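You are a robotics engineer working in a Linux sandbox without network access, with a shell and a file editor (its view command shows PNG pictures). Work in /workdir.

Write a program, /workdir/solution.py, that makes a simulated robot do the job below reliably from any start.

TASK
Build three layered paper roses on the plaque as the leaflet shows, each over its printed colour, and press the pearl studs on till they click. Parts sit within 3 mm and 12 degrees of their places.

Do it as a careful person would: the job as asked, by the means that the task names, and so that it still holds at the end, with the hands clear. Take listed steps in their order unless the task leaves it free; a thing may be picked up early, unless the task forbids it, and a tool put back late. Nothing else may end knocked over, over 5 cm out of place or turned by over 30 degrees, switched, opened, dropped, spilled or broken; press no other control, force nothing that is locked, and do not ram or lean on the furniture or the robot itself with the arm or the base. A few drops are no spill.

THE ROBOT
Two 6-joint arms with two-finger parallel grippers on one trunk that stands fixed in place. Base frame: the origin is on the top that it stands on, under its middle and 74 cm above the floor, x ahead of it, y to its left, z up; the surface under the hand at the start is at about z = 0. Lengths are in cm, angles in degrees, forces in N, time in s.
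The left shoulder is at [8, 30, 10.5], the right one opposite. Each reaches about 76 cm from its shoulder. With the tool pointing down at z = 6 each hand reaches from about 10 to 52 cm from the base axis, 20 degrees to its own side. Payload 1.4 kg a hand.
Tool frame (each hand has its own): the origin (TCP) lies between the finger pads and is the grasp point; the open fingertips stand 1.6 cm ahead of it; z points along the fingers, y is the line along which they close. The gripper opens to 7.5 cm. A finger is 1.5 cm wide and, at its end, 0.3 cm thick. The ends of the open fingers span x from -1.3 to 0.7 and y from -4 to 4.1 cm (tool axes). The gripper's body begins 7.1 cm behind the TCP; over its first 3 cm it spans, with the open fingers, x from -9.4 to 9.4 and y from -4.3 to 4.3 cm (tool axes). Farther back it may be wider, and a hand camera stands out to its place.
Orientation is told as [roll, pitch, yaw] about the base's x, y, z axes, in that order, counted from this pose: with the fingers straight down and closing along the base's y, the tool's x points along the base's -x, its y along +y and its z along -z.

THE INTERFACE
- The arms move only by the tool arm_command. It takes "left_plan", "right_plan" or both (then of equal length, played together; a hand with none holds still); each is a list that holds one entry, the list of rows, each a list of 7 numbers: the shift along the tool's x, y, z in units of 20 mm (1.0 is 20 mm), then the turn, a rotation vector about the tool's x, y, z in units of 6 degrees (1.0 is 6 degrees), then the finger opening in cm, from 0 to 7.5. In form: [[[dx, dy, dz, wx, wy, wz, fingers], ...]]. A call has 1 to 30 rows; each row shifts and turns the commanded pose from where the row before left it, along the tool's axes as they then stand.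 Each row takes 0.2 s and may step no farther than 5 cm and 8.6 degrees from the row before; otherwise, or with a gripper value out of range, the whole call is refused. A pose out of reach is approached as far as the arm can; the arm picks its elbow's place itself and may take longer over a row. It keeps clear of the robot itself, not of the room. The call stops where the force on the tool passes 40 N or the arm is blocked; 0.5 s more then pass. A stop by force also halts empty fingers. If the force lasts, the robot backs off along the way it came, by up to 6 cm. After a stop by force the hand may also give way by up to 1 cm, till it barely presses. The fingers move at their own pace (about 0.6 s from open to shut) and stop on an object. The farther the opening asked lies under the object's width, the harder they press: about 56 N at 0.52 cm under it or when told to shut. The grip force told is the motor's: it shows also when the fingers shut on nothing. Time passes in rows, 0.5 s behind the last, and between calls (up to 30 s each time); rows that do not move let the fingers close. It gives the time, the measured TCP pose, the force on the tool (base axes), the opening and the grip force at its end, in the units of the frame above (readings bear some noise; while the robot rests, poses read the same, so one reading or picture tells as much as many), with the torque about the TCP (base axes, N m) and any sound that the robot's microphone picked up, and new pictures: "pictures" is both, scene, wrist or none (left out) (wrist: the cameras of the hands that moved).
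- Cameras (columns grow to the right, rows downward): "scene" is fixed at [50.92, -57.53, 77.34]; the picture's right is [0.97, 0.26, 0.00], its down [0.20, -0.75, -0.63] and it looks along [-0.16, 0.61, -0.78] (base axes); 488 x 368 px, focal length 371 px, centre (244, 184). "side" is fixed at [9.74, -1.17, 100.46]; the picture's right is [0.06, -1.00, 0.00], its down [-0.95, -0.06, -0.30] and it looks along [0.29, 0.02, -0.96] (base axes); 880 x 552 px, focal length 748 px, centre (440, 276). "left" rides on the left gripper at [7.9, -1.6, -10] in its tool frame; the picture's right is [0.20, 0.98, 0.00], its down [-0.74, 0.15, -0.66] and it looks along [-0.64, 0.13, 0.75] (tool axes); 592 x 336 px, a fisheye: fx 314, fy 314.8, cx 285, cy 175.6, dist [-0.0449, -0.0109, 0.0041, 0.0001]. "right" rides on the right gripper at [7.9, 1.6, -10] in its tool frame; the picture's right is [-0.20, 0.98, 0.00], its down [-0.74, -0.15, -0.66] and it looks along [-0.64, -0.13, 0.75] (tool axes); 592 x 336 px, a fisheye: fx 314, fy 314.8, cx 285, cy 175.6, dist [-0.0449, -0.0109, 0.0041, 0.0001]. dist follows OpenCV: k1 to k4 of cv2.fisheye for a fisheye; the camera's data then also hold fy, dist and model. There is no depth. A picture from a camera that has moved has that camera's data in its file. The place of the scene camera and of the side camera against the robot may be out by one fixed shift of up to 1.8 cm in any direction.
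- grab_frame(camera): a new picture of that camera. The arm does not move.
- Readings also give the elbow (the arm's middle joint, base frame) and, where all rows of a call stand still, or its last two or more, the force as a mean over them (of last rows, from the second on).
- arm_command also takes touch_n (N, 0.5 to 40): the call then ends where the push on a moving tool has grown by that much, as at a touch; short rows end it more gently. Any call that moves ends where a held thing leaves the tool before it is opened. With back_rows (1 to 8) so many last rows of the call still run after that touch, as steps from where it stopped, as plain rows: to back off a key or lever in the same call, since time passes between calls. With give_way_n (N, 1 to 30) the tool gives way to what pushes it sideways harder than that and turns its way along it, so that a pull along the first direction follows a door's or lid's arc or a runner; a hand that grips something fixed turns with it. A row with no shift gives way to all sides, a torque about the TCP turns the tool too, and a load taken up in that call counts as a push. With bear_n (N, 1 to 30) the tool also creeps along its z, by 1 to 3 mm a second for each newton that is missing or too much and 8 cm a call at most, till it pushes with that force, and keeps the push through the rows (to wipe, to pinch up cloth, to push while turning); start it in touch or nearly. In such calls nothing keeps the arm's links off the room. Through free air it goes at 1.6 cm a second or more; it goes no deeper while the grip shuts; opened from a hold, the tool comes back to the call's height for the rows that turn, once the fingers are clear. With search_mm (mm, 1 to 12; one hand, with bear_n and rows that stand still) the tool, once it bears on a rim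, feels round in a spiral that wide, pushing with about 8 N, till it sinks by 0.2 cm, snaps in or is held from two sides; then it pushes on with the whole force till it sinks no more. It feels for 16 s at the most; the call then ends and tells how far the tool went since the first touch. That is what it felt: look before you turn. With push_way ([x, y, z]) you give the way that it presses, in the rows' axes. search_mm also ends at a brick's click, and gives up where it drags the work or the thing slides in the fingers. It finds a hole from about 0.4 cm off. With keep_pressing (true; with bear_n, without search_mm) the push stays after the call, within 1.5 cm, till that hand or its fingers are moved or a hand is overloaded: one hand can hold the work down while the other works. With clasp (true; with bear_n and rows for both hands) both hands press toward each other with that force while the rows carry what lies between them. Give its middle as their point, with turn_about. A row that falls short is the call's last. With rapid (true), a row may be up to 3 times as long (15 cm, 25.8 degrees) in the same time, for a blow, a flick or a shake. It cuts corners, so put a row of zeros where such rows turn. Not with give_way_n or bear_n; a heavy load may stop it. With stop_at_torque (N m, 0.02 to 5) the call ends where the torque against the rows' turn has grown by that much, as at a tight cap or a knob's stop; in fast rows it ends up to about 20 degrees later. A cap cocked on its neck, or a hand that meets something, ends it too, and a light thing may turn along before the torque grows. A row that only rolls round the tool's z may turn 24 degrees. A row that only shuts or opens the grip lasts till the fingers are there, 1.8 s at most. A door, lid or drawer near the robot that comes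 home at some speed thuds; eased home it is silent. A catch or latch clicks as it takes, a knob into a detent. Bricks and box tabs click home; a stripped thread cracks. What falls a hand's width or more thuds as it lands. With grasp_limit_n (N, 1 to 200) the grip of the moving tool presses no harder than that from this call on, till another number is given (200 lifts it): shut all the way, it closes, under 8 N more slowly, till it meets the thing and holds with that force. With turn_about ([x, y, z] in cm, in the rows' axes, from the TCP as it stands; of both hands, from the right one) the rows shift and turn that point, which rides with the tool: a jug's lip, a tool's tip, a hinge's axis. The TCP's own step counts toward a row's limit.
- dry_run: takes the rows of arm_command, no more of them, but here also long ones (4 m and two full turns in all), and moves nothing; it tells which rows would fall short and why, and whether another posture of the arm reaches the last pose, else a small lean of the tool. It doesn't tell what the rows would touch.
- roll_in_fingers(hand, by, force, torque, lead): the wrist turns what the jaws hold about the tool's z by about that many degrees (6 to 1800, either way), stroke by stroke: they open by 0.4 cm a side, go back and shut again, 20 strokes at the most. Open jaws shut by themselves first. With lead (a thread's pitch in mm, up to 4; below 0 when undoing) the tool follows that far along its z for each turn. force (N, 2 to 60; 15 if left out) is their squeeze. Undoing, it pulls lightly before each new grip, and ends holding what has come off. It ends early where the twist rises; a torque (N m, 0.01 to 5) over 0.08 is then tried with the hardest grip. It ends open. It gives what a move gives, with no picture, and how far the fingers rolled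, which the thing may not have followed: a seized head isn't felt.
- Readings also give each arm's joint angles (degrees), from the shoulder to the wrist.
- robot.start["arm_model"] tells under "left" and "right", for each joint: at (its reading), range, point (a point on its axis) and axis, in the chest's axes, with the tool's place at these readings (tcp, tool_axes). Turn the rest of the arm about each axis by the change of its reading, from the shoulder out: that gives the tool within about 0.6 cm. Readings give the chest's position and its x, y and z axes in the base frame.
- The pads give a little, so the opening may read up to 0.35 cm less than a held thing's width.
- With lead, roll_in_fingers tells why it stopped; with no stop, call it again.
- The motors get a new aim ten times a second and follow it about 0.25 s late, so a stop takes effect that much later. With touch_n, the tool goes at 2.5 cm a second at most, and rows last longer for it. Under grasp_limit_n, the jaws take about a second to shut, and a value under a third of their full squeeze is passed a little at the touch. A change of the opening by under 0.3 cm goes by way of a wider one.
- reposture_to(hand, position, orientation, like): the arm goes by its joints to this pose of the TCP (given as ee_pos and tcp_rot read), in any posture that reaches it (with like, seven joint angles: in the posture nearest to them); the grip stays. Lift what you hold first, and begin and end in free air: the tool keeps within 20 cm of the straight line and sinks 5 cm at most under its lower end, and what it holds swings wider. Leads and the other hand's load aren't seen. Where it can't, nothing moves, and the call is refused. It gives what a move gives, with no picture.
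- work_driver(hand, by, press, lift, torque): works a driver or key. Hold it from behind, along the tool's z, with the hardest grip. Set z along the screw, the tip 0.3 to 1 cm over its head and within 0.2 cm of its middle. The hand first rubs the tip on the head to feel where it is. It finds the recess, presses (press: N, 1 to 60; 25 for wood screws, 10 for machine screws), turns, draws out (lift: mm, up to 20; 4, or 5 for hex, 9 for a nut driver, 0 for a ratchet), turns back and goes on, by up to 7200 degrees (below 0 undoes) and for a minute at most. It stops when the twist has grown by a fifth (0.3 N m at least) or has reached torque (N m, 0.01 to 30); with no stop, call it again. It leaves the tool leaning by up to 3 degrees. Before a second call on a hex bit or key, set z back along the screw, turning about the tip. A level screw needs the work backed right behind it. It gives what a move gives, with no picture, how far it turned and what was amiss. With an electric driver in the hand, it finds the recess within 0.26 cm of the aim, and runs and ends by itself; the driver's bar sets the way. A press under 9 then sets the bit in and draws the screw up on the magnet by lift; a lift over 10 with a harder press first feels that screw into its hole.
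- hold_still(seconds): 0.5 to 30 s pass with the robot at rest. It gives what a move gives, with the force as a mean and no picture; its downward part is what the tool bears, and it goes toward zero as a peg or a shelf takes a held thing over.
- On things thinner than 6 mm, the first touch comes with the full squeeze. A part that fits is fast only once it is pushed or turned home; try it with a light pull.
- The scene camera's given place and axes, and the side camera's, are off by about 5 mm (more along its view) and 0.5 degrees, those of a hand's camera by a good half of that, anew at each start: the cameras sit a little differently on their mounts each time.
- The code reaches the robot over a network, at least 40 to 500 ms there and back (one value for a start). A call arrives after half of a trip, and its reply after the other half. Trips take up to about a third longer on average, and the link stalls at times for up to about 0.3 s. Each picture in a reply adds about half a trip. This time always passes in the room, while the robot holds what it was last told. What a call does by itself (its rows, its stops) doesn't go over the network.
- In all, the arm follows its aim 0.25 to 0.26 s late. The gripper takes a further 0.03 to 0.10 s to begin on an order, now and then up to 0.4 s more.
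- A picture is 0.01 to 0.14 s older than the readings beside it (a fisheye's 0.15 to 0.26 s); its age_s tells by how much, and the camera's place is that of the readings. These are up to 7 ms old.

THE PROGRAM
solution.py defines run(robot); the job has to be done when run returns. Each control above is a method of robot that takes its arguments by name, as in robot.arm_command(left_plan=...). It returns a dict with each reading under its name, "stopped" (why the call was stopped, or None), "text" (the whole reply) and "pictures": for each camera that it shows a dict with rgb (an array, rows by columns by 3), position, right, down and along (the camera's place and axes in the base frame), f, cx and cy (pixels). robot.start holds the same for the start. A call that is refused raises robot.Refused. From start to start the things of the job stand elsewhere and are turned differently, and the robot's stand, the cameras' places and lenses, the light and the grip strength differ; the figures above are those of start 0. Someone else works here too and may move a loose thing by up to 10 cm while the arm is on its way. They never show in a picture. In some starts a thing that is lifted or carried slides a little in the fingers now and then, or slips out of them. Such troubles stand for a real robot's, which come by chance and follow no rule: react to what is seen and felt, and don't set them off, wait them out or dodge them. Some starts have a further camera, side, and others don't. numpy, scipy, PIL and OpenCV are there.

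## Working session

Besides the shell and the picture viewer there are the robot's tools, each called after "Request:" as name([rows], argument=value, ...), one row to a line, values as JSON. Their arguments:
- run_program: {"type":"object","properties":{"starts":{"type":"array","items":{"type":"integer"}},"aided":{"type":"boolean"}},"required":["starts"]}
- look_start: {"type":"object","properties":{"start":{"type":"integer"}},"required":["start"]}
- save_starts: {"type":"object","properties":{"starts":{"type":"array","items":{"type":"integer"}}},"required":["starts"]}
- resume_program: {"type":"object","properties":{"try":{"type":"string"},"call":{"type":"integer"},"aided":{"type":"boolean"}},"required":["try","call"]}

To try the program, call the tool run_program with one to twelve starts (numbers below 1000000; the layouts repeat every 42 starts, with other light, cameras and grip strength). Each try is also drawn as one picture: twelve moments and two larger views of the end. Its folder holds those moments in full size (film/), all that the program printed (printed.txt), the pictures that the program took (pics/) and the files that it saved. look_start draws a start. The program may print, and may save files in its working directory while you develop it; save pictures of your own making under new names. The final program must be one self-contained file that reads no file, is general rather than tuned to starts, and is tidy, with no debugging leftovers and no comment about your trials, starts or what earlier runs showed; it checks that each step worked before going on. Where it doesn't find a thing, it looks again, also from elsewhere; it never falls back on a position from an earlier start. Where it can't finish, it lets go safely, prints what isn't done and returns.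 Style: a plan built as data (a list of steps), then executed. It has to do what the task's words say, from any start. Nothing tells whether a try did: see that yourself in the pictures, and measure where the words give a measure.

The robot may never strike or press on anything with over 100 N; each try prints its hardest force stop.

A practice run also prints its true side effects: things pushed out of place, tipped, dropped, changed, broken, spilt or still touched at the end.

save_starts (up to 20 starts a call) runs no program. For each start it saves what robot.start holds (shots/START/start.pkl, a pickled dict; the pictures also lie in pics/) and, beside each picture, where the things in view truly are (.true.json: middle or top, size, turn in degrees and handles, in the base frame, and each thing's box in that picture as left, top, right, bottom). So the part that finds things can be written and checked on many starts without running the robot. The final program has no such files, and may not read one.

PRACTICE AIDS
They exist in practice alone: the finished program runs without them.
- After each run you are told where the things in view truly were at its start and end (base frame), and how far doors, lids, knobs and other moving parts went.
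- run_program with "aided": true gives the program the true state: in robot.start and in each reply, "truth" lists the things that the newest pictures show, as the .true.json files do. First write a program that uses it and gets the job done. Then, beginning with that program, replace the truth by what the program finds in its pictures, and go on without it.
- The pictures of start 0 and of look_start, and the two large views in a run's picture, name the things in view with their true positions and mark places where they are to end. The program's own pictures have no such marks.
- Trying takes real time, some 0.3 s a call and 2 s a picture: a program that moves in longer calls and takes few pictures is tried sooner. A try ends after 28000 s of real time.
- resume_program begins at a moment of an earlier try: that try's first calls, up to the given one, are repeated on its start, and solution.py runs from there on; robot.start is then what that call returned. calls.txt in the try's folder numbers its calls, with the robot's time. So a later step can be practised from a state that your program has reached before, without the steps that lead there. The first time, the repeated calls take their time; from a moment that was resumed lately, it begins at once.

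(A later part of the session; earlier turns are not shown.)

```bash
cd /workdir && cat src/h_grasp.py && cat src/i_build.py
```

```text
# ---------------------------------------------------------------- choosing a grasp

# Where a part is held: the height on it, how far below that the fingertips end, its width there, the opening
# to come with, the force, and the step between the directions from which it can be held.
# A fallen stud is held like a ball, and an overturned paper part by its hub.
Grip = namedtuple("Grip", "height depth width opening force step")
GRIPS = {"leaf": Grip(0.25, 0.15, 1.5, 2.9, 10, 20), "large": Grip(1.55, 0.65, 5.6, 7.2, 4, 18),
         "medium": Grip(1.45, 0.65, 4.3, 5.9, 4, 18), "small": Grip(1.2, 0.44, 3.1, 4.6, 4, 18),
         "stud": Grip(0.85, 0.08, 1.4, 2.9, 25, 20), "ball": Grip(0.7, 0.25, 1.5, 3, 10, 20),
         "hub": Grip(0.33, 0.15, 1.5, 3.1, 10, 20)}
# The hand's tilts and their cost. Below zero it reaches farther, above zero nearer to the robot.
FINE_TILTS = {0: 0, 10: 0.2, -10: 1, -20: 3}
LOOSE_TILTS = {**FINE_TILTS, 22: 1.5, 32: 2.5, 40: 10, -28: 5, -36: 8, -42: 12}
TILTS = {**LOOSE_TILTS, 58: 16, -58: 16, 76: 20, -76: 20}
# Beside something tall, the hand may also roll sideways to a stud, with the fingers less open.
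ROLLS, ROLLED_OPENING = (14, -14, 20, -20, 26, -26), 2.4
# A leaf pair's width between fingers that come so many degrees askew of its waist.
LEAF_WIDTHS = {0: 1.5, 20: 2.9, 40: 4.5, 60: 5.9}
DETOUR, SLIDING = 3, 8  # the costs of setting a part down to take it anew, and of sliding it to a better place

# A way to take a part, or with shift to slide it. hold is the tool's pose in the part's frame.
Grasp = namedtuple("Grasp", "cost arm part grip hold joints direct shift", defaults=(False, None))


def skew(kind, around):
    return abs(wrap(around, 180)) if kind == "leaf" else 0


def grip_for(kind, around, roll):
    if roll:
        return GRIPS[kind]._replace(opening=ROLLED_OPENING, force=GRIPS["ball"].force)
    width = LEAF_WIDTHS[skew(kind, around)]
    return GRIPS[kind]._replace(width=width, opening=width + 1.5, force=3) if skew(kind, around) else GRIPS[kind]


def hold(kind, tilt, around, roll=0):
    """The tool's pose in the frame of a part that it holds. A steep hand goes deeper, but not into the floor."""
    grip, steep = GRIPS[kind], tilt not in FINE_TILTS
    turned = turn(Z * around * DEG) @ turn(X * roll * DEG) @ turn(Y * tilt * DEG) @ TOOL_DOWN
    aside = np.clip(tilt / 60, -0.3, 0.3) * (steep or kind == "stud")
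    tool = pose(turned, Z * grip.height) @ pose(at=[aside, 0, grip.depth + 0.2 * steep - FINGERTIP])
    return raised(tool, max(0, -carry(tool, finger_points(ROLLED_OPENING))[:, 2].min()))


def handle(part):
    """The name of the grip that takes a part as it lies, and the pose of the piece that is gripped."""
    if part.fallen and part.kind == "stud":
        return "ball", pose(turn(Z * np.arctan2(part.frame[1, 2], part.frame[0, 2])), part.middle - part.shape.middle)
    if lean(part.frame) > 100 * DEG:
        return "hub", part.frame @ pose(turn(Y * np.pi), Z * (HUB_HEIGHT + 0.08))
    return part.kind, part.frame


def righting_tilt(held):
    """The hand's tilt that brings a held part nearest to upright."""
    return np.arctan2(held[0, 2], -held[2, 2])


def left_leaning(held):
    """How far a held part still leans when the hand tilts as much as it can to set it down."""
    return lean(pose(turn(Y * np.clip(righting_tilt(held), -46 * DEG, 46 * DEG)) @ TOOL_DOWN) @ held)


def hand_room(room, tool, things):
    """How far the hand's body stays from these points and from what is under it."""
    middles = carry(tool, HAND_BALLS[:, :3])
    ground = np.maximum(room.floor(middles), CLUTTER_HEIGHT * room.cluttered[cells(middles)])
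    return (np.c_[norm(middles[:, None] - things, axis=2), middles[:, 2] - ground] - HAND_BALLS[:, 3:]).min()


def finger_room(tool, grip, things, floor):
    """How far the fingers stay from the tops of these points and, roughly, from the floor."""
    fingers = carry(tool, np.concatenate([finger_points(width) for width in np.linspace(grip.width, grip.opening, 3)]))
    apart = fingers[fingers[:, 2] < 6, None] - things[norm(things - tool[:3, 3], axis=1) < 9]
    apart[..., 2] = np.maximum(apart[..., 2], 0)
    return min(norm(apart, axis=2).min(initial=1), fingers[:, 2].min() - floor + 0.85)


def effort(room, arm, tool, opening, spare=4 * DEG):
    """How awkward a pose is for an arm; infinite where it can't or mustn't take it."""
    joints = arm.solve(raised(tool, 1), spare)
    if joints is None:
        return np.inf
    free = room.clearance(arm, joints, opening) - 0.6
    if free < 0.5:
        return np.inf
    cramped = max(0, -joints[1] / DEG - 10) / 8 + max(0, 44 - joints[2] / DEG) / 5
    return max(0, 3 - free) + cramped + joints[4] ** 2 * 2 + joints[5] ** 2 / 4


def blindness(room, tool):
    """The cost of looking along the plaque from its middle pin, where neither of its ends is well in view."""
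    by_plaque = inverse(room.plaque) @ tool
    return 12 * max(0, abs(by_plaque[0, 0]) - 0.7) * (norm(by_plaque[:2, 3] - PINS["yellow"]) < 2)


def stances(room, arm, kind, frame, tilts=FINE_TILTS, roll=0):
    """The effort of each way (tilt, around) in which an arm can hold a part at this pose."""
    ways = itertools.product(tilts, range(0, 360, GRIPS[kind].step))
    tools = {(tilt, around): frame @ hold(kind, tilt, around, roll)
             for tilt, around in ways if skew(kind, around) in ([0] if tilts is FINE_TILTS else LEAF_WIDTHS)}
    efforts = {way: effort(room, arm, tool, grip_for(kind, way[1], roll).opening)
               + blindness(room, tool) * (kind != "leaf") for way, tool in tools.items()}
    return {way: cost for way, cost in efforts.items() if cost < np.inf}


def grasps(room, arms, part, things, at_pin, detour, rolls=(0,)):
    """All ways to pick a part up, by pin. at_pin holds the arms' stances there; a direct grasp serves there too."""
    things = things[norm(things - part.place, axis=1) < 20]
    period = 360 // part.shape.lobes if part.shape.lobes else GRIPS[part.kind].step
    found, (name, frame) = {pin: [] for pin in at_pin}, handle(part)
    floor = part.shape.bottom(part.frame) if part.fallen else room.floor(part.place)
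    tilts = TILTS if lean(frame) > 30 * DEG else LOOSE_TILTS
    for arm, roll in itertools.product(arms, rolls):
        far = norm(part.place[:2] - arm.linkage.base) > 50
        doubtful = part.fallen or part.kind == "stud" and (roll or far or room.from_edges(part.place) < 1.3)
        for (tilt, around), cost in stances(room, arm, name, frame, tilts, roll).items():
            grip, tool = grip_for(name, around, roll), frame @ hold(name, tilt, around, roll)
            holding, free = inverse(part.frame) @ tool, finger_room(tool, grip, things, floor)
            if free < 0.12 or hand_room(room, tool, things) < 0.3:
                continue
            cost += 30 * max(0, 0.85 - free) ** 2 + TILTS[tilt] / 2 + skew(name, around) / 12 + SLIDING * bool(roll)
            cost += 0.6 * max(0, left_leaning(inverse(holding)) / DEG - 12)
            for pin, ways in at_pin.items():
                onward = [(there + TILTS[way[0]], taker is arm and way[0] == tilt and (way[1] - around) % period == 0)
                          for taker in arms for way, there in ways[taker].items()]
                direct = min((there for there, same in onward if same and not doubtful), default=np.inf)
                anew = detour + min(onward, default=[np.inf])[0]
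                if anew < np.inf:
                    joints = arm.solve(raised(tool, 1))
                    found[pin].append(Grasp(cost + min(direct, anew), arm, part, grip, holding, joints, direct <= anew))
    return found


def sliding_ways(room, part, things):
    """The few best shifts that take a part to more room, past other things; short ones on a tray, which may follow."""
    def free(shift):
        return nearest.query((outline + shift)[:, :2])[0].min()

    def cost(shift):
        place = part.place + shift
        reach = min(norm(place[:2] - base) for base in room.bases)
        tight = 2 * min(free(shift), 2) + 0.8 * min(room.gaps(place[None])[0], 10)
        return 0.2 * norm(shift) + 0.5 * max(0, reach - 48) - tight

    nearest = KDTree(things[things[:, 2] > part.place[2] - 0.3, :2])
    outline, least = carry(part.frame, part.shape.corners), 0.5
    lengths = (2.5,) if room.floor(part.place) else (2.5, 5, 7.5)
    shifts = [shift for length in lengths for shift in ring(length, 0, 24)
              if nearest.query(np.linspace(part.place, part.place + shift, 20)[:, :2])[0].min() > 1.1
              and all(free(step) > min(free(0) - 0.15, least) for step in np.linspace(0, shift, 20))]
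    return sorted(shifts, key=cost)[:4]


def slides(room, arms, part, things):
    """Ways to slide a part to more room, with the shut fingertips on its hub."""
    grip, fingers, found = GRIPS[part.kind]._replace(width=0, opening=0), finger_points(0), []
    can_slide = lean(part.frame) < 50 * DEG and part.shape.bottom(part.frame) < 1
    shifts = sliding_ways(room, part, things) if can_slide else []
    things, hub = things[norm(things - part.place, axis=1) < 25], carry(part.frame, Z * HUB_HEIGHT)
    for angles in itertools.product((0, 20, -20, 35, -35), (0, 20, -20, 38, -38), range(0, 360, 30)):
        turned = pose(Rotation.from_euler("yxz", angles, degrees=True).as_matrix() @ TOOL_DOWN)
        lowest = min(carry(turned, fingers), key=lambda point: point[2])
        tool = pose(turned, hub - Z * lowest[2] - (lowest + carry(turned, TIP)) * [0.5, 0.5, 0])
        for arm in arms:
            first = effort(room, arm, tool, 0)
            if norm(part.place[:2] - arm.linkage.base) < CLOSE_TO_BASE and arm.solve(raised(tool, 4)) is None:
                first += 4
            for rank, shift in enumerate(shifts if first < np.inf else []):
                end = pose(at=shift) @ tool
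                cost = SLIDING + first + effort(room, arm, end, 0) / 2 + norm(angles[:2]) / 25 + rank / 2
                if cost < np.inf and all(min(hand_room(room, at, things), finger_room(at, grip, things, -1)) > 0.5
                                         for at in (tool, end)):
                    found.append(Grasp(cost, arm, part, grip, inverse(part.frame) @ tool, arm.solve(raised(tool, 1)),
                                       shift=shift))
                    break
    return found


def free_spots(room, parts, arms, goal, on_tray):
    """Places to set a part down on, those handiest for these arms and the goal first. on_tray favours the trays."""
    spots = MAP[::4, ::4].reshape(-1, 3)
    open_ground = ndimage.distance_transform_edt(room.top & ~room.cluttered)[::4, ::4].ravel() * CELL
    free = [open_ground, room.from_edges(spots), outside(room.plaque, PLAQUE_HALF, spots), room.gaps(spots) - 5]
    free += [norm(spots - part.place, axis=1) - part.shape.radius for part in parts]
    free = np.min(free, axis=0)
    cost = np.max([abs(norm(spots[:, :2] - arm.linkage.base, axis=1) - 31) for arm in arms], axis=0)
    cost = np.maximum(cost, 5) - 3 * np.minimum(free, 6) + norm(spots - goal, axis=1) / 12
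    cost -= on_tray * (room.floor(spots) > 0)
    return [spots[k] + Z * room.floor(spots[k]) for k in np.argsort(cost) if free[k] > 3.8][:120]


def ways_down(room, arm, spot, things):
    """The cost and the tool's pose for each way in which an arm can rest its load on this spot."""
    shape, needed, ways = arm.load.shape, righting_tilt(arm.held) / DEG, []
    grip = GRIPS[arm.load.kind]._replace(width=arm.width, opening=WIDE_OPEN if abs(needed) > 85 else arm.width + 1.5)
    for tilt, around in itertools.product({np.clip(needed, -most, most) for most in (22, 34, 42, 48, 54)},
                                          range(0, 360, 20)):
        turned = pose(turn(Z * around * DEG) @ turn(Y * tilt * DEG) @ TOOL_DOWN)
        tool = pose(turned, spot - [*carry(turned @ arm.held, shape.middle)[:2], shape.bottom(turned @ arm.held)])
        cost = effort(room, arm, tool, arm.width) + (min(abs(needed), 48) - abs(tilt)) / 2
        free = cost < np.inf and hand_room(room, tool, things) > 0.5 and finger_room(tool, grip, things, -1) > 0.6
        ways.append((cost if free else np.inf, tool))
    return ways


# ---------------------------------------------------------------- keeping track of things

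ROUGH_PLAQUE = (scatter(2, 0.07, 0.1), (12, 8, 4, 2))
KNOWN_PLAQUE = (scatter([0.5, 0.5, 0.2], 0.006, 0.02), (16, 8, 4, 2))
WELL_SEEN = 0.1  # a sighting that is worth less may be of something else


def overhead(tool):
    """The tool's pose straight above, at the height for travelling."""
    return raised(tool, max(2, TRAVEL_HEIGHT + 0.2 - carry(tool, TIP)[2]))


class Scout:
    """Moves the arms about and knows where the plaque and the loose parts are."""

    def __init__(self, robot):
        self.arms = left, right = Arm(robot, "left"), Arm(robot, "right")
        left.partner, right.partner = right, left
        self.room, self.parts, self.missed, self.deadline = None, [], [], 0
        self.built = {colour: [] for colour in PINS}

    def clock(self):
        return max(arm.reply["clock"] for arm in self.arms)

    def rest_pose(self, arm):
        return np.radians([65 * arm.linkage.side, 0, 85, 80, 0, 0])

    def parked(self, arm):
        return abs(arm.joints - self.rest_pose(arm)).max() < 8 * DEG

    def park(self, arm):
        if not self.parked(arm):
            self.travel(arm, self.rest_pose(arm))

    def travel(self, arm, joints, **options):
        """Takes an arm to these joints; where it finds no way, it draws in and tries once more."""
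        for _ in range(0 if joints is None else 2):
            arm.take_stock()
            route = next(filter(arm.can_follow, self.room.routes(arm, joints)), None)
            if route is None:
                arm.move(drawn_in(arm.joints, 1))
            elif arm.move(*route, **options):
                return
        raise Trouble(f"the {arm.name} arm has no way there")

    def go(self, arm, joints, **options):
        if self.clock() > self.deadline:
            raise Hopeless("it takes too long")
        self.park(arm.partner)
        self.travel(arm, joints, **options)

    def see_plaque(self, view, guesses=()):
        """The plaque's pose in the camera frame and its spread, wherever it is in the view; or None."""
        heights = {colour: 0.6 * len(kinds) for colour, kinds in self.built.items()}
        return find_plaque(view, [*guesses, *spot_plaque(view, heights)], self.bare(), *ROUGH_PLAQUE)

    def bare(self):
        return [colour for colour, kinds in self.built.items() if len(kinds) < 2]

    def sweep(self, arm, way):
        """Raw pictures all around an arm, with its fingers at several openings."""
        side, views = arm.linkage.side, []
        for swing, opening in zip(np.linspace(110, -59, 8), (7.5, 7.5, 5, 2.5, 0, 0, 0, 0)):
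            arm.move(np.radians([swing * side, 5, 73, 82, -35 * side * way, 90 * side * way]), opening=opening)
< truncated lines 274-665 >
...ay, cost in there.items()), default=np.inf)
            return max(least, 1) + abs(norm(pin[:2] - other.linkage.base) - 28) / 20

        part, pin, things = arm.load, carry(self.room.plaque, [*PINS[colour], 0]), self.things()
        taker = min(self.arms, key=effort_at_pin)
        ways, on_tray = [], 15 * (part.kind == "stud" and part.fallen)
        for spot in free_spots(self.room, self.parts + self.missed, [arm] if on_tray else [arm, taker], pin, on_tray):
            ways += ways_down(self.room, arm, spot, things)
            cost, tool = min(ways, key=lambda way: way[0])
            if cost < 4 + len(ways) / 800:
                break
        if not ways or cost == np.inf:
            raise Trouble("there is no room to set it down")
        floor = part.shape.bottom(tool @ arm.held)
        self.go(arm, arm.approach(overhead(tool)))
        self.watch_load(arm)
        tool = raised(tool, floor + (0.2 if part.fallen else 0.05) - part.shape.bottom(tool @ arm.held))
        arm.move(arm.approach(raised(tool, 0.75)))
        arm.settle(tool, 1, 0.1, arm.held[:3, 3], tries=4)
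        frame = arm.tool @ arm.held
        self.let_go(arm, wide=lean(frame) > 40 * DEG)
        self.parts.append(Part(part.kind, part.tint, levelled(frame, floor), 0.15))
        self.times_set_down += not part.fallen

    def sight_pin(self, arm, colour):
        """Where the pin's tip is from the held part's hole."""
        view = self.watch_load(arm, least=0.8 if arm.load.shape.lobes else 3.2)
        part = arm.load
        if part.kind == "stud":
            shifted = norm(offset(self.first_held, arm.held)[:3]) > 0.2 and not arm.snapped
        else:
            shifted = part.kind != "leaf" and hole_shift(view, inverse(arm.mount) @ arm.held) > 0.17
        if shifted:
            raise Trouble("it has shifted in the fingers")
        view.free &= 1 - cv2.dilate(silhouette(view, part.shape, part.frame), np.ones((9, 9)))
        return carry(self.track_plaque(view).plaque, [*PINS[colour], PIN_HEIGHT]) - (arm.tool @ arm.held)[:3, 3]

    def shift_load(self, arm, shift, means, within, tries=8):
        hole = arm.held[:3, 3]
        return arm.creep(hole, carry(arm.tool, hole) + shift, means, within, tries)

    def bring_over_pin(self, arm, colour):
        """Takes the held part, turned as the leaflet shows, to just over the tip of its pin."""
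        def over(height):
            tip = self.room.plaque @ on_tip(arm.load.kind, colour)
            tools = [tip @ pose(turn(Z * angle)) @ inverse(arm.held) for angle in np.arange(0, 6.28, period)]
            costs = [effort(self.room, arm, tool, arm.width, 2 * DEG) + blindness(self.room, tool)
                     + habit * norm(offset(arm.tool, tool)[3:]) for tool in tools]
            if min(costs) == np.inf:
                raise Trouble("the hand can't bring it to the pin as it holds it")
            return raised(tools[np.argmin(costs)], height)

        period, habit = arm.load.shape.period, 0
        for _ in range(3):
            self.go(arm, arm.approach(overhead(over(0) @ pose(at=-2.5 * X))))
            try:
                self.sight_pin(arm, colour)
                break
            except PlaqueMoved:
                self.refind_plaque(arm)
        habit = 5
        arm.move(arm.approach(over(1.5)))
        arm.settle(over(1.1), 0.2, 0.25, arm.held[:3, 3], tries=3)
        arm.relax()

    def line_up(self, arm, colour):
        """Steers the hole onto the arc along which the shoulder lowers it to the pin; gives the way left."""
        for _ in range(7):
            tip, way = self.sight_pin(arm, colour), arm.jacobian(arm.held[:3, 3])[:3, 1]
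            miss = tip - way * tip[2] / way[2]
            if tip[2] > -0.25 and norm(miss) > 0.15:
                self.shift_load(arm, tip + Z * 0.5, UPRIGHT, 0.15, 3)
            elif tip[2] < -0.85:
                self.shift_load(arm, miss, SIDEWAYS, 0.08, 4)
                self.shift_load(arm, tip + Z * 0.6, UPRIGHT, 0.22, 2)
            else:
                self.shift_load(arm, miss, SIDEWAYS, 0.04)
                if norm(miss) < 0.1:
                    break
        return tip

    def headroom(self, arm):
        """How deep the held part can go on its pin before the fingertips come near the petals below."""
        level = list(SHAPES).index(arm.load.kind) - 1
        below = HUB_HEIGHT * level + list(SHAPES.values())[level].height if level >= 0 else 0
        fingers = carry(arm.tool, finger_points(arm.width + RELEASES[arm.load.kind].opening))
        return PIN_HEIGHT + fingers[:, 2].min() - (arm.tool @ arm.held)[2, 3] - below - 0.28

    def thread(self, arm, colour):
        """Slips the held part over the tip of its pin."""
        sure, least, most, _ = RELEASES[arm.load.kind]
        for _ in range(3):
            self.bring_over_pin(arm, colour)
            self.shift_load(arm, self.line_up(arm, colour) - Z * min(0.18, least / 2), UPRIGHT, 0.15, 2)
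            depth = np.clip(self.headroom(arm), least, most)
            self.shift_load(arm, self.sight_pin(arm, colour) - Z * depth, ANY_WAY, 0.09, 0 if arm.snapped else 3)
            if arm.snapped:
                return
            tip = self.sight_pin(arm, colour)
            if tip[2] > sure and norm(tip[:2]) < 0.25 and lean(arm.tool @ arm.held) < 12 * DEG:
                self.shift_load(arm, Z * max(0, tip[2] - max(self.headroom(arm), least)), UPRIGHT, 0.1, 2)
                return
            self.shift_load(arm, Z * 1.0, UPRIGHT, 0.3, 3)
        raise Trouble("it doesn't go over the pin")

    def confirm(self, arm, kind, colour):
        """Makes sure that a part sits on its pin, from here or else from farther off; gives the view."""
        for attempt in range(3):
            try:
                view = self.refind_plaque(arm, attempt - 1) if attempt else self.track_plaque(arm.look())
            except PlaqueMoved:
                continue
            seated = view.plaque @ raised(seat(kind, colour), 0.15 * (kind == "stud"))
            inside = view.sample(view.pixels(carry(seated, [SHAPES[kind].inside])))
            bare = kind == "stud" and tinted(inside, colour).mean() > 0.5
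            if not bare and rim_support(view, SHAPES[kind], inverse(view.frame) @ seated)[0] > 0.7:
                return view
        raise Dropped("it doesn't sit on its pin", carry(self.room.plaque, [*PINS[colour], 0]))

    def go_over_pin(self, kind, colour):
        """Takes the handiest hand, open, to above a pin; gives its arm."""
        frame = self.room.plaque @ on_tip(kind, colour)
        ways = [(cost + TILTS[way[0]] + 0.8 * self.parked(arm), way, arm)
                for arm in self.arms for way, cost in stances(self.room, arm, "stud", frame).items()]
        if not ways:
            raise Trouble("no hand gets to the pin")
        _, way, arm = min(ways, key=lambda entry: entry[0])
        self.go(arm, arm.approach(overhead(frame @ hold("stud", *way))), opening=WIDE_OPEN, grasp_limit_n=200)
        return arm

    def straighten(self, kind, colour, turned):
        """Pinches a layer that is turned on its pin and turns it back."""
        on_plaque = seat(kind, colour) @ pose(turn(Z * turned))
        part = Part(kind, tint_of(kind, colour), self.room.plaque @ on_plaque, 1)
        things, grip, ways = self.things(), GRIPS[kind]._replace(opening=GRIPS[kind].width + 0.7, depth=0.1), []
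        things = things[norm((things - part.place)[:, :2], axis=1) > 3.7]
        for arm in self.arms:
            for (tilt, around), cost in stances(self.room, arm, kind, part.frame).items():
                holding = raised(hold(kind, tilt, around), STRAIGHTENING[kind][1])
                cost += 3 * TILTS[tilt] + 30 * max(0, 0.85 - finger_room(part.frame @ holding, grip, things, 0)) ** 2
                ways.append(Grasp(cost, arm, part, grip, holding, None))
        if not ways:
            raise Trouble("no hand gets to it")
        grasp = min(ways, key=lambda way: way.cost)
        arm, grasp.arm.snapped = grasp.arm, self.clicked[colour]
        self.go(arm, arm.approach(overhead(part.frame @ grasp.hold)), opening=grip.opening, grasp_limit_n=200)
        frame = self.reach_down(grasp, on_plaque).frame
        backs = [frame @ pose(turn(-Z * turned * share)) @ inverse(frame) for share in (0.25, 0.5, 0.75, 1)]
        with contextlib.suppress(Dropped):
            arm.command([], opening=grip.width - 0.5, rest=8, grasp_limit_n=3)
            arm.move(*[arm.approach(back @ arm.tool) for back in backs], loaded=True)
        arm.load, arm.held = part, inverse(grasp.hold)
        self.let_go(arm)
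        self.clicked[colour] = arm.snapped

    def press(self, arm, colour):
        """Leans on a stud with the shut fingertips, a little harder each time, till it clicks."""
        top = np.r_[PINS[colour], PIN_HEIGHT + SHAPES["stud"].height - 0.35]
        point = np.array([0.05 - np.clip(1.2 * arm.tool[2, 0], -0.4, 0.4), 0, FINGERTIP])
        tool = pose(arm.tool, carry(self.room.plaque, top)) @ pose(at=-point)
        arm.snapped = False
        arm.command([], opening=0, rest=6, grasp_limit_n=GRIPS["stud"].force)
        arm.move(arm.approach(raised(tool, 1.1)))
        arm.relax()
        for _ in range(3):
            goal, way = carry(self.track_plaque(arm.look()).plaque, top), arm.jacobian(point)[:3, 1]
            above = goal + way * (carry(arm.tool, point) - goal)[2] / way[2]
            near = norm(above - carry(arm.tool, point)) < 0.4
            arm.creep(point, above, SIDEWAYS, 0.07)
            if near:
                break
        arm.creep(point, goal, UPRIGHT, 0.15, 2)
        for _ in range(16):
            if not arm.snapped:
                arm.command([arm.aim - arm.jacobian(point)[2] * [0, 1, 1, 0, 0, 0] * 0.011 * DEG])
        arm.relax()
        self.rise(arm)
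        self.clicked[colour] = arm.snapped

    def back_off(self, colour):
        """After a mishap: lifts both hands clear and lays down what they hold."""
        for arm in self.arms:
            if carry(arm.tool, TIP)[2] < TRAVEL_HEIGHT - 0.8:
                if not arm.load and arm.opening < arm.width - 0.5:
                    arm.command([], opening=arm.width + 1, rest=4)
                self.rise(arm)
            if arm.load:
                self.set_down(arm, colour)

    def fell_onto_pin(self, kind, colour, place):
        """Looks for a part that was lost near this place; tells if it has come to sit on its pin."""
        part = self.examine(kind, tint_of(kind, colour), place)
        if part is None or part.by_plaque is None:
            return False
        away = offset(seat(kind, colour), part.by_plaque)
        if norm(away[:2]) > 0.4 or away[2] > 0.55 or lean(part.frame) > 12 * DEG:
            return False
        self.parts.remove(part)
        return True

    def mount(self, kind, colour, lost_at=None):
        """Puts one part on its pin."""
        if len(self.built[colour]) != list(SHAPES).index(kind):
            raise Hopeless("the part below it is missing")
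        self.last_seen, self.failed = self.room.plaque[:3, 3], []
        self.times_slid = self.times_set_down = 0
        for _ in range(16):
            try:
                self.back_off(colour)
                if lost_at is not None and self.fell_onto_pin(kind, colour, lost_at):
                    break
                lost_at = None
                grasp = self.fetch(kind, colour)
                if grasp.direct:
                    grasp.arm.snapped = False
                    self.thread(grasp.arm, colour)
                    self.let_go(grasp.arm)
                    self.clicked[colour] = kind == "stud" and grasp.arm.snapped
                    self.confirm(grasp.arm, kind, colour)
                    break
                if grasp.part.by_plaque is not None and self.built[colour]:
                    with contextlib.suppress(Hopeless):
                        self.secure(self.built[colour][-1], colour)
            except Trouble as trouble:
                print(f"{colour} {kind}: {trouble}; trying again")
                if isinstance(trouble, Dropped):
                    self.last_seen = lost_at = trouble.place
        else:
            self.back_off(colour)
            raise Hopeless("it didn't get on its pin")
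        self.built[colour].append(kind)

    def remount(self, kind, colour, turned):
        """Takes a layer off its pin, so that the one below can be turned back, and puts it on again."""
        on_plaque = seat(kind, colour) @ pose(turn(Z * turned))
        self.parts.append(Part(kind, colour, self.room.plaque @ on_plaque, 1, True, on_plaque))
        self.built[colour].pop()
        self.mount(kind, colour)

    def secure(self, kind, colour):
        """Makes sure that a rose's top part is still on its pin; presses a stud home, and turns layers back."""
        if kind not in self.built[colour]:
            raise Hopeless("it isn't on its pin")
        for _ in range(12):
            try:
                self.back_off(colour)
                arm, layers = self.go_over_pin(kind, colour), self.built[colour]
                turns = layer_turns(self.confirm(arm, kind, colour), colour, layers)
                askew = [layer for layer in layers[1:4] or layers if abs(turns[layer]) > STRAIGHTENING[layer][0]]
                if kind == "stud" and not self.clicked[colour]:
                    self.press(arm, colour)
                elif kind == "large" and abs(turns["leaf"]) > 11 * DEG:
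                    self.remount(kind, colour, turns[kind])
                elif askew:
                    worst = max(askew, key=lambda layer: abs(turns[layer]) - 3 * DEG * layers.index(layer))
                    self.straighten(worst, colour, turns[worst])
                else:
                    return
            except Trouble as trouble:
                print(f"{colour} {kind}: {trouble}; trying again")
                if isinstance(trouble, Dropped):
                    self.built[colour].pop()
                    self.mount(kind, colour, trouble.place)
        raise Hopeless("it doesn't sit as it should")

    def finish(self):
        self.back_off(next(iter(PINS)))
        for arm in self.arms:
            self.park(arm)


STEP_TIME = 900  # after so many seconds a step is given up
PLAN = [(Builder.survey, ()),
        *[(action, (kind, colour)) for kind in ("leaf", "large", "medium", "small")
          for action in (Builder.mount, Builder.secure) for colour in PINS],
        *[(action, ("stud", colour)) for colour in PINS for action in (Builder.mount, Builder.secure)],
        (Builder.finish, ())]


def run(robot):
    builder = Builder(robot)
    for action, details in PLAN:
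        builder.deadline = builder.clock() + STEP_TIME
        try:
            action(builder, *details)
        except (Trouble, Hopeless, robot.Refused) as reason:
            print(f"Not done: {action.__name__} {' '.join(details)}: {reason}")
            if builder.room is None:
                return
```

```bash
cd /workdir && sed -n 55,270p src/i_build.py
```

```text
        """The plaque's pose in the camera frame and its spread, wherever it is in the view; or None."""
        heights = {colour: 0.6 * len(kinds) for colour, kinds in self.built.items()}
        return find_plaque(view, [*guesses, *spot_plaque(view, heights)], self.bare(), *ROUGH_PLAQUE)

    def bare(self):
        return [colour for colour, kinds in self.built.items() if len(kinds) < 2]

    def sweep(self, arm, way):
        """Raw pictures all around an arm, with its fingers at several openings."""
        side, views = arm.linkage.side, []
        for swing, opening in zip(np.linspace(110, -59, 8), (7.5, 7.5, 5, 2.5, 0, 0, 0, 0)):
            arm.move(np.radians([swing * side, 5, 73, 82, -35 * side * way, 90 * side * way]), opening=opening)
            views.append(arm.snap())
        arm.move(self.rest_pose(arm))
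        return views

    def survey(self):
        """Looks over the whole table, and calibrates both arms and their cameras on the plaque."""
        def sight(fresh, guesses=()):
            views.extend(fresh)
            fits = [(view, self.see_plaque(view, guesses)) for view in fresh]
            sightings.extend((view.arm, view.joints, *fit) for view, fit in fits if fit)

        def map_room():
            plaque = calibrate(self.arms, sightings)
            for view in views:
                view.frame = view.arm.tool_at(view.joints) @ view.arm.mount
            self.room = Room(views, [arm.linkage.base for arm in self.arms], plaque)

        views, sightings = [], []
        for arm in self.arms:
            arm.move(np.radians([0, 5, 73, 82, 0, 0]), self.rest_pose(arm))
        for arm in self.arms:
            raw = self.sweep(arm, 1)
            arm.mount, arm.balance = find_mount(arm.mount, raw), white_balance(raw)
            sight([arm.develop(view) for view in raw])
        for arm in self.arms:
            if not sightings:
                sight([arm.develop(view) for view in self.sweep(arm, -1)])
        if not sightings:
            raise Trouble("the plaque isn't to be seen")
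        map_room()
        for arm in self.arms:
            for joints in most_unlike(self.room.vantages(arm, self.room.plaque[:3, 3], (24, 32, 42))[:12], 3):
                self.go(arm, joints)
                sight([arm.look()], [self.room.plaque])
        map_room()
        for view in views:
            self.parts = merge(self.parts, spot_parts(view, self.room, self.built))

    def notice_plaque(self, view):
        """Notes the plaque's pose in this view, if it is clearly seen; tells if so."""
        fit = self.see_plaque(view, [self.room.plaque])
        if fit and np.trace(fit[1][:2, :2]) < 0.15 ** 2:
            view.plaque = view.frame @ fit[0]
            if norm(offset(self.room.plaque, view.plaque) * [1, 1, 0, 0, 0, 10]) > 1.5:
                self.room.plaque = levelled(view.plaque, PLAQUE_TOP)
        return view.plaque is not None

    def was_missed(self, part):
        """Whether a hand has already come in vain for such a part at this place."""
        return any(other.is_a(part.kind, part.tint) and norm((other.place - part.place)[:2]) < 2
                   for other in self.missed)

    def notice(self, view):
        """Brings the list of loose parts up to date with this view; gives the parts in it."""
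        self.notice_plaque(view)
        self.room.trays = [fit_tray(view, tray) for tray in self.room.trays]
        found = [part for part in spot_parts(view, self.room, self.built) if part.measured or not self.was_missed(part)]
        self.parts = merge([part for part in self.parts if not plainly_in(view, part)], found)
        return found

    def look_at(self, place, arms, choice=0, distances=(32, 26, 42)):
        """A view of this place from above, by the handiest arm that can; or None. Each choice is from elsewhere."""
        for arm in sorted(arms, key=lambda arm: abs(norm(place[:2] - arm.linkage.base) - 25)):
            vantages = most_unlike(self.room.vantages(arm, place, distances)[:20], choice + 1, arm.eye_at)
            if vantages:
                self.go(arm, vantages[-1], opening=0, **({} if arm.load else {"grasp_limit_n": 200}))
                return arm.look()
        return None

    def lying(self, kind, tint):
        """The loose parts of this sort, the best seen first. One that has fallen has to be dealt with before all."""
        parts = sorted((part for part in self.parts if part.is_a(kind, tint)), key=lambda part: -part.worth)
        return [part for part in parts if part.fallen] or [part for part in parts if part.worth > WELL_SEEN] or parts

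    def mounted(self):
        return [Part(kind, tint_of(kind, colour), self.room.plaque @ seat(kind, colour), 1)
                for colour, kinds in self.built.items() for kind in kinds]

    def things(self, but=None):
        """Points on all that lies on the table."""
        loose = [carry(part.frame, part.shape.corners) for part in self.parts if part is not but]
        roses = [carry(part.frame, part.shape.solid) for part in self.mounted()]
        return np.concatenate([self.room.edges(), *loose, *roses])

    def gather_clues(self, kind, tint, near, least):
        """Looks for a part near a place from at least so many sides, and from more where there is a sign of it."""
        def may_lie(places):
            apart = (norm(places[:, None] - others, axis=2) > 1.3).all(1)
            on_table = self.room.top[cells(places)] & (self.room.gaps(places) > 0)
            return apart & on_table & (norm(places - near, axis=1) < 15)

        others = np.reshape([part.place for part in self.parts + self.mounted() if part.is_a(kind, tint)], (-1, 3))
        clues, place = [], near
        for choice in range(6):
            view = self.look_at(place, self.arms, choice, (25, 30, 38))
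            if view is None:
                break
            if self.notice_plaque(view):
                view.frame = self.room.plaque @ inverse(view.plaque) @ view.frame
            clues.append(Clues(view, SHAPES[kind], tint, may_lie))
            best, joined = max(clues, key=Clues.certainty), sum(one.view.plaque is not None for one in clues)
            if best.certainty() > 0.7:
                place, least = best.guesses[0][:3, 3], 6 if 0 < joined < 3 else 4
            if len(clues) >= least:
                break
        return clues

    def examine(self, kind, tint, near, least=5):
        """Finds a part that may lie in any way near a place; gives it, or None."""
        self.parts = [part for part in self.parts if not part.is_a(kind, tint) or norm((part.place - near)[:2]) > 2.5]
        clues = self.gather_clues(kind, tint, near, least)
        found = clues and locate(clues, self.room)
        if not found:
            return None
        part = Part(kind, tint, found[0], 1, True, found[1])
        off_plaque = outside(self.room.plaque, PLAQUE_HALF, part.place) > part.shape.radius
        if kind == "stud" and off_plaque:
            turned = stud_attitude(clues, part) if self.room.from_edges(part.place) > 2 else pose()
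            part.frame, part.by_plaque = levelled(part.frame, self.room.floor(part.place)) @ turned, None
        if off_plaque and lean(part.frame) < 8 * DEG and not self.was_missed(part):
            part = Part(kind, tint, levelled(part.frame, self.room.floor(part.place)), 0.15)
        self.parts = [other for other in self.parts if other.tint != tint or norm(other.place - part.place) > 2]
        self.parts.append(part)
        return part

    def follow(self, part, view):
        """Gives a fallen part its pose against the hand in this view; tells if it is still there.

        One that was found again where it had been missed may be mostly hidden from here.
        """
        with_plaque = part.by_plaque is not None and self.notice_plaque(view)
        frame, play = (view.plaque @ part.by_plaque, 0.15) if with_plaque else (part.frame, 1.4)
        support, part.frame = match_place(Clues(view, part.shape, part.tint), frame, play)
        return support > (0.15 if self.was_missed(part) else 0.45)

    def look_again(self, kind, tint, least):
        """Examines, once each, the places where a sighting of at least this worth was missed; tells if it found one."""
        for part in reversed(self.missed):
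            if part.is_a(kind, tint) and part.worth > least:
                part.worth = 0
                if self.examine(kind, tint, part.place, 3):
                    return True
        return False

    def search(self, kind, tint, near):
        """Looks for a part: where it was missed, at others of its tint that were poorly seen, then all over."""
        if self.look_again(kind, tint, WELL_SEEN) or self.lying(kind, tint) or self.look_again(kind, tint, 0.06):
            return
        doubtful = [part.place for part in self.parts if part.tint == tint and part.worth < WELL_SEEN]
        grid = [place for place in MAP[40::40, 20::40].reshape(-1, 3) if self.room.top[cells(place)]]
        grid.sort(key=lambda place: norm(place - near))
        stops = [(near, 0), (near, 1)] + [(place, 0) for place in doubtful + grid] + [(place, 1) for place in grid]
        for place, choice in stops:
            view = self.look_at(place, self.arms, choice)
            if view and self.notice(view) and self.lying(kind, tint):
                return
        if not any(self.examine(kind, tint, place, 2) for place in [self.room.plaque[:3, 3], *grid]):
            raise Hopeless("it isn't to be found")

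    def refind_plaque(self, arm, first=0):
        """Looks from well above for the plaque, wherever it is by now; gives the view."""
        for choice in range(first, first + 3):
            view = self.look_at(self.room.plaque[:3, 3], [arm], choice)
            fit = view and self.see_plaque(view, [self.room.plaque])
            if fit:
                view.plaque = view.frame @ fit[0]
                self.room.plaque = levelled(view.plaque, PLAQUE_TOP)
                return view
        raise Trouble("the plaque isn't to be seen")

    def track_plaque(self, view):
        """Finds the plaque's pose as it is against the hand in this view; gives the view."""
        fit = find_plaque(view, [self.room.plaque], self.bare(), *KNOWN_PLAQUE)
        if not fit or np.trace(fit[1][:2, :2]) > 0.15 ** 2:
            raise PlaqueMoved("the plaque isn't where it was")
        view.plaque = view.frame @ fit[0]
        self.room.plaque = levelled(view.plaque, PLAQUE_TOP)
        return view


# ---------------------------------------------------------------- building

# Depths on the pin: the one that shows a part to be on it, and the least and most at which it is let go.
# Then how much the fingers open.
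Release = namedtuple("Release", "sure least most opening")
RELEASES = {"leaf": Release(0.55, 0.85, 0.85, 0.6), "large": Release(0.44, 0.7, 0.7, 0.8),
            "medium": Release(0.26, 0.4, 0.62, 0.8), "small": Release(0.16, 0.27, 0.42, 0.9),
            "stud": Release(0.26, 0.4, 0.4, 0.45)}
# From which turn on its pin a layer is turned back, and how much higher it is pinched then, above what lies below.
STRAIGHTENING = {"leaf": (7 * DEG, 0.1), "large": (7 * DEG, 0), "medium": (9 * DEG, 0.45), "small": (9 * DEG, 0.3)}


def layer_turns(view, colour, kinds):
    """How far each layer of a rose is turned on its pin."""
    rose = ndimage.binary_fill_holes(tinted(cv2.GaussianBlur(view.rgb, (0, 0), 1), colour))
    rose, free, turns = cv2.erode(rose.astype(np.uint8), np.ones((5, 5))), view.free, {}
    for kind in reversed(kinds):
        shape, frame = SHAPES[kind], view.plaque @ seat(kind, colour)
        if kind in ("medium", "small"):
            view.free = free & rose
            turns[kind] = nested_turn(view, shape, inverse(view.frame) @ frame)
        else:
            view.free = free
            turns[kind] = rim_support(view, shape, inverse(view.frame) @ frame)[1]
```

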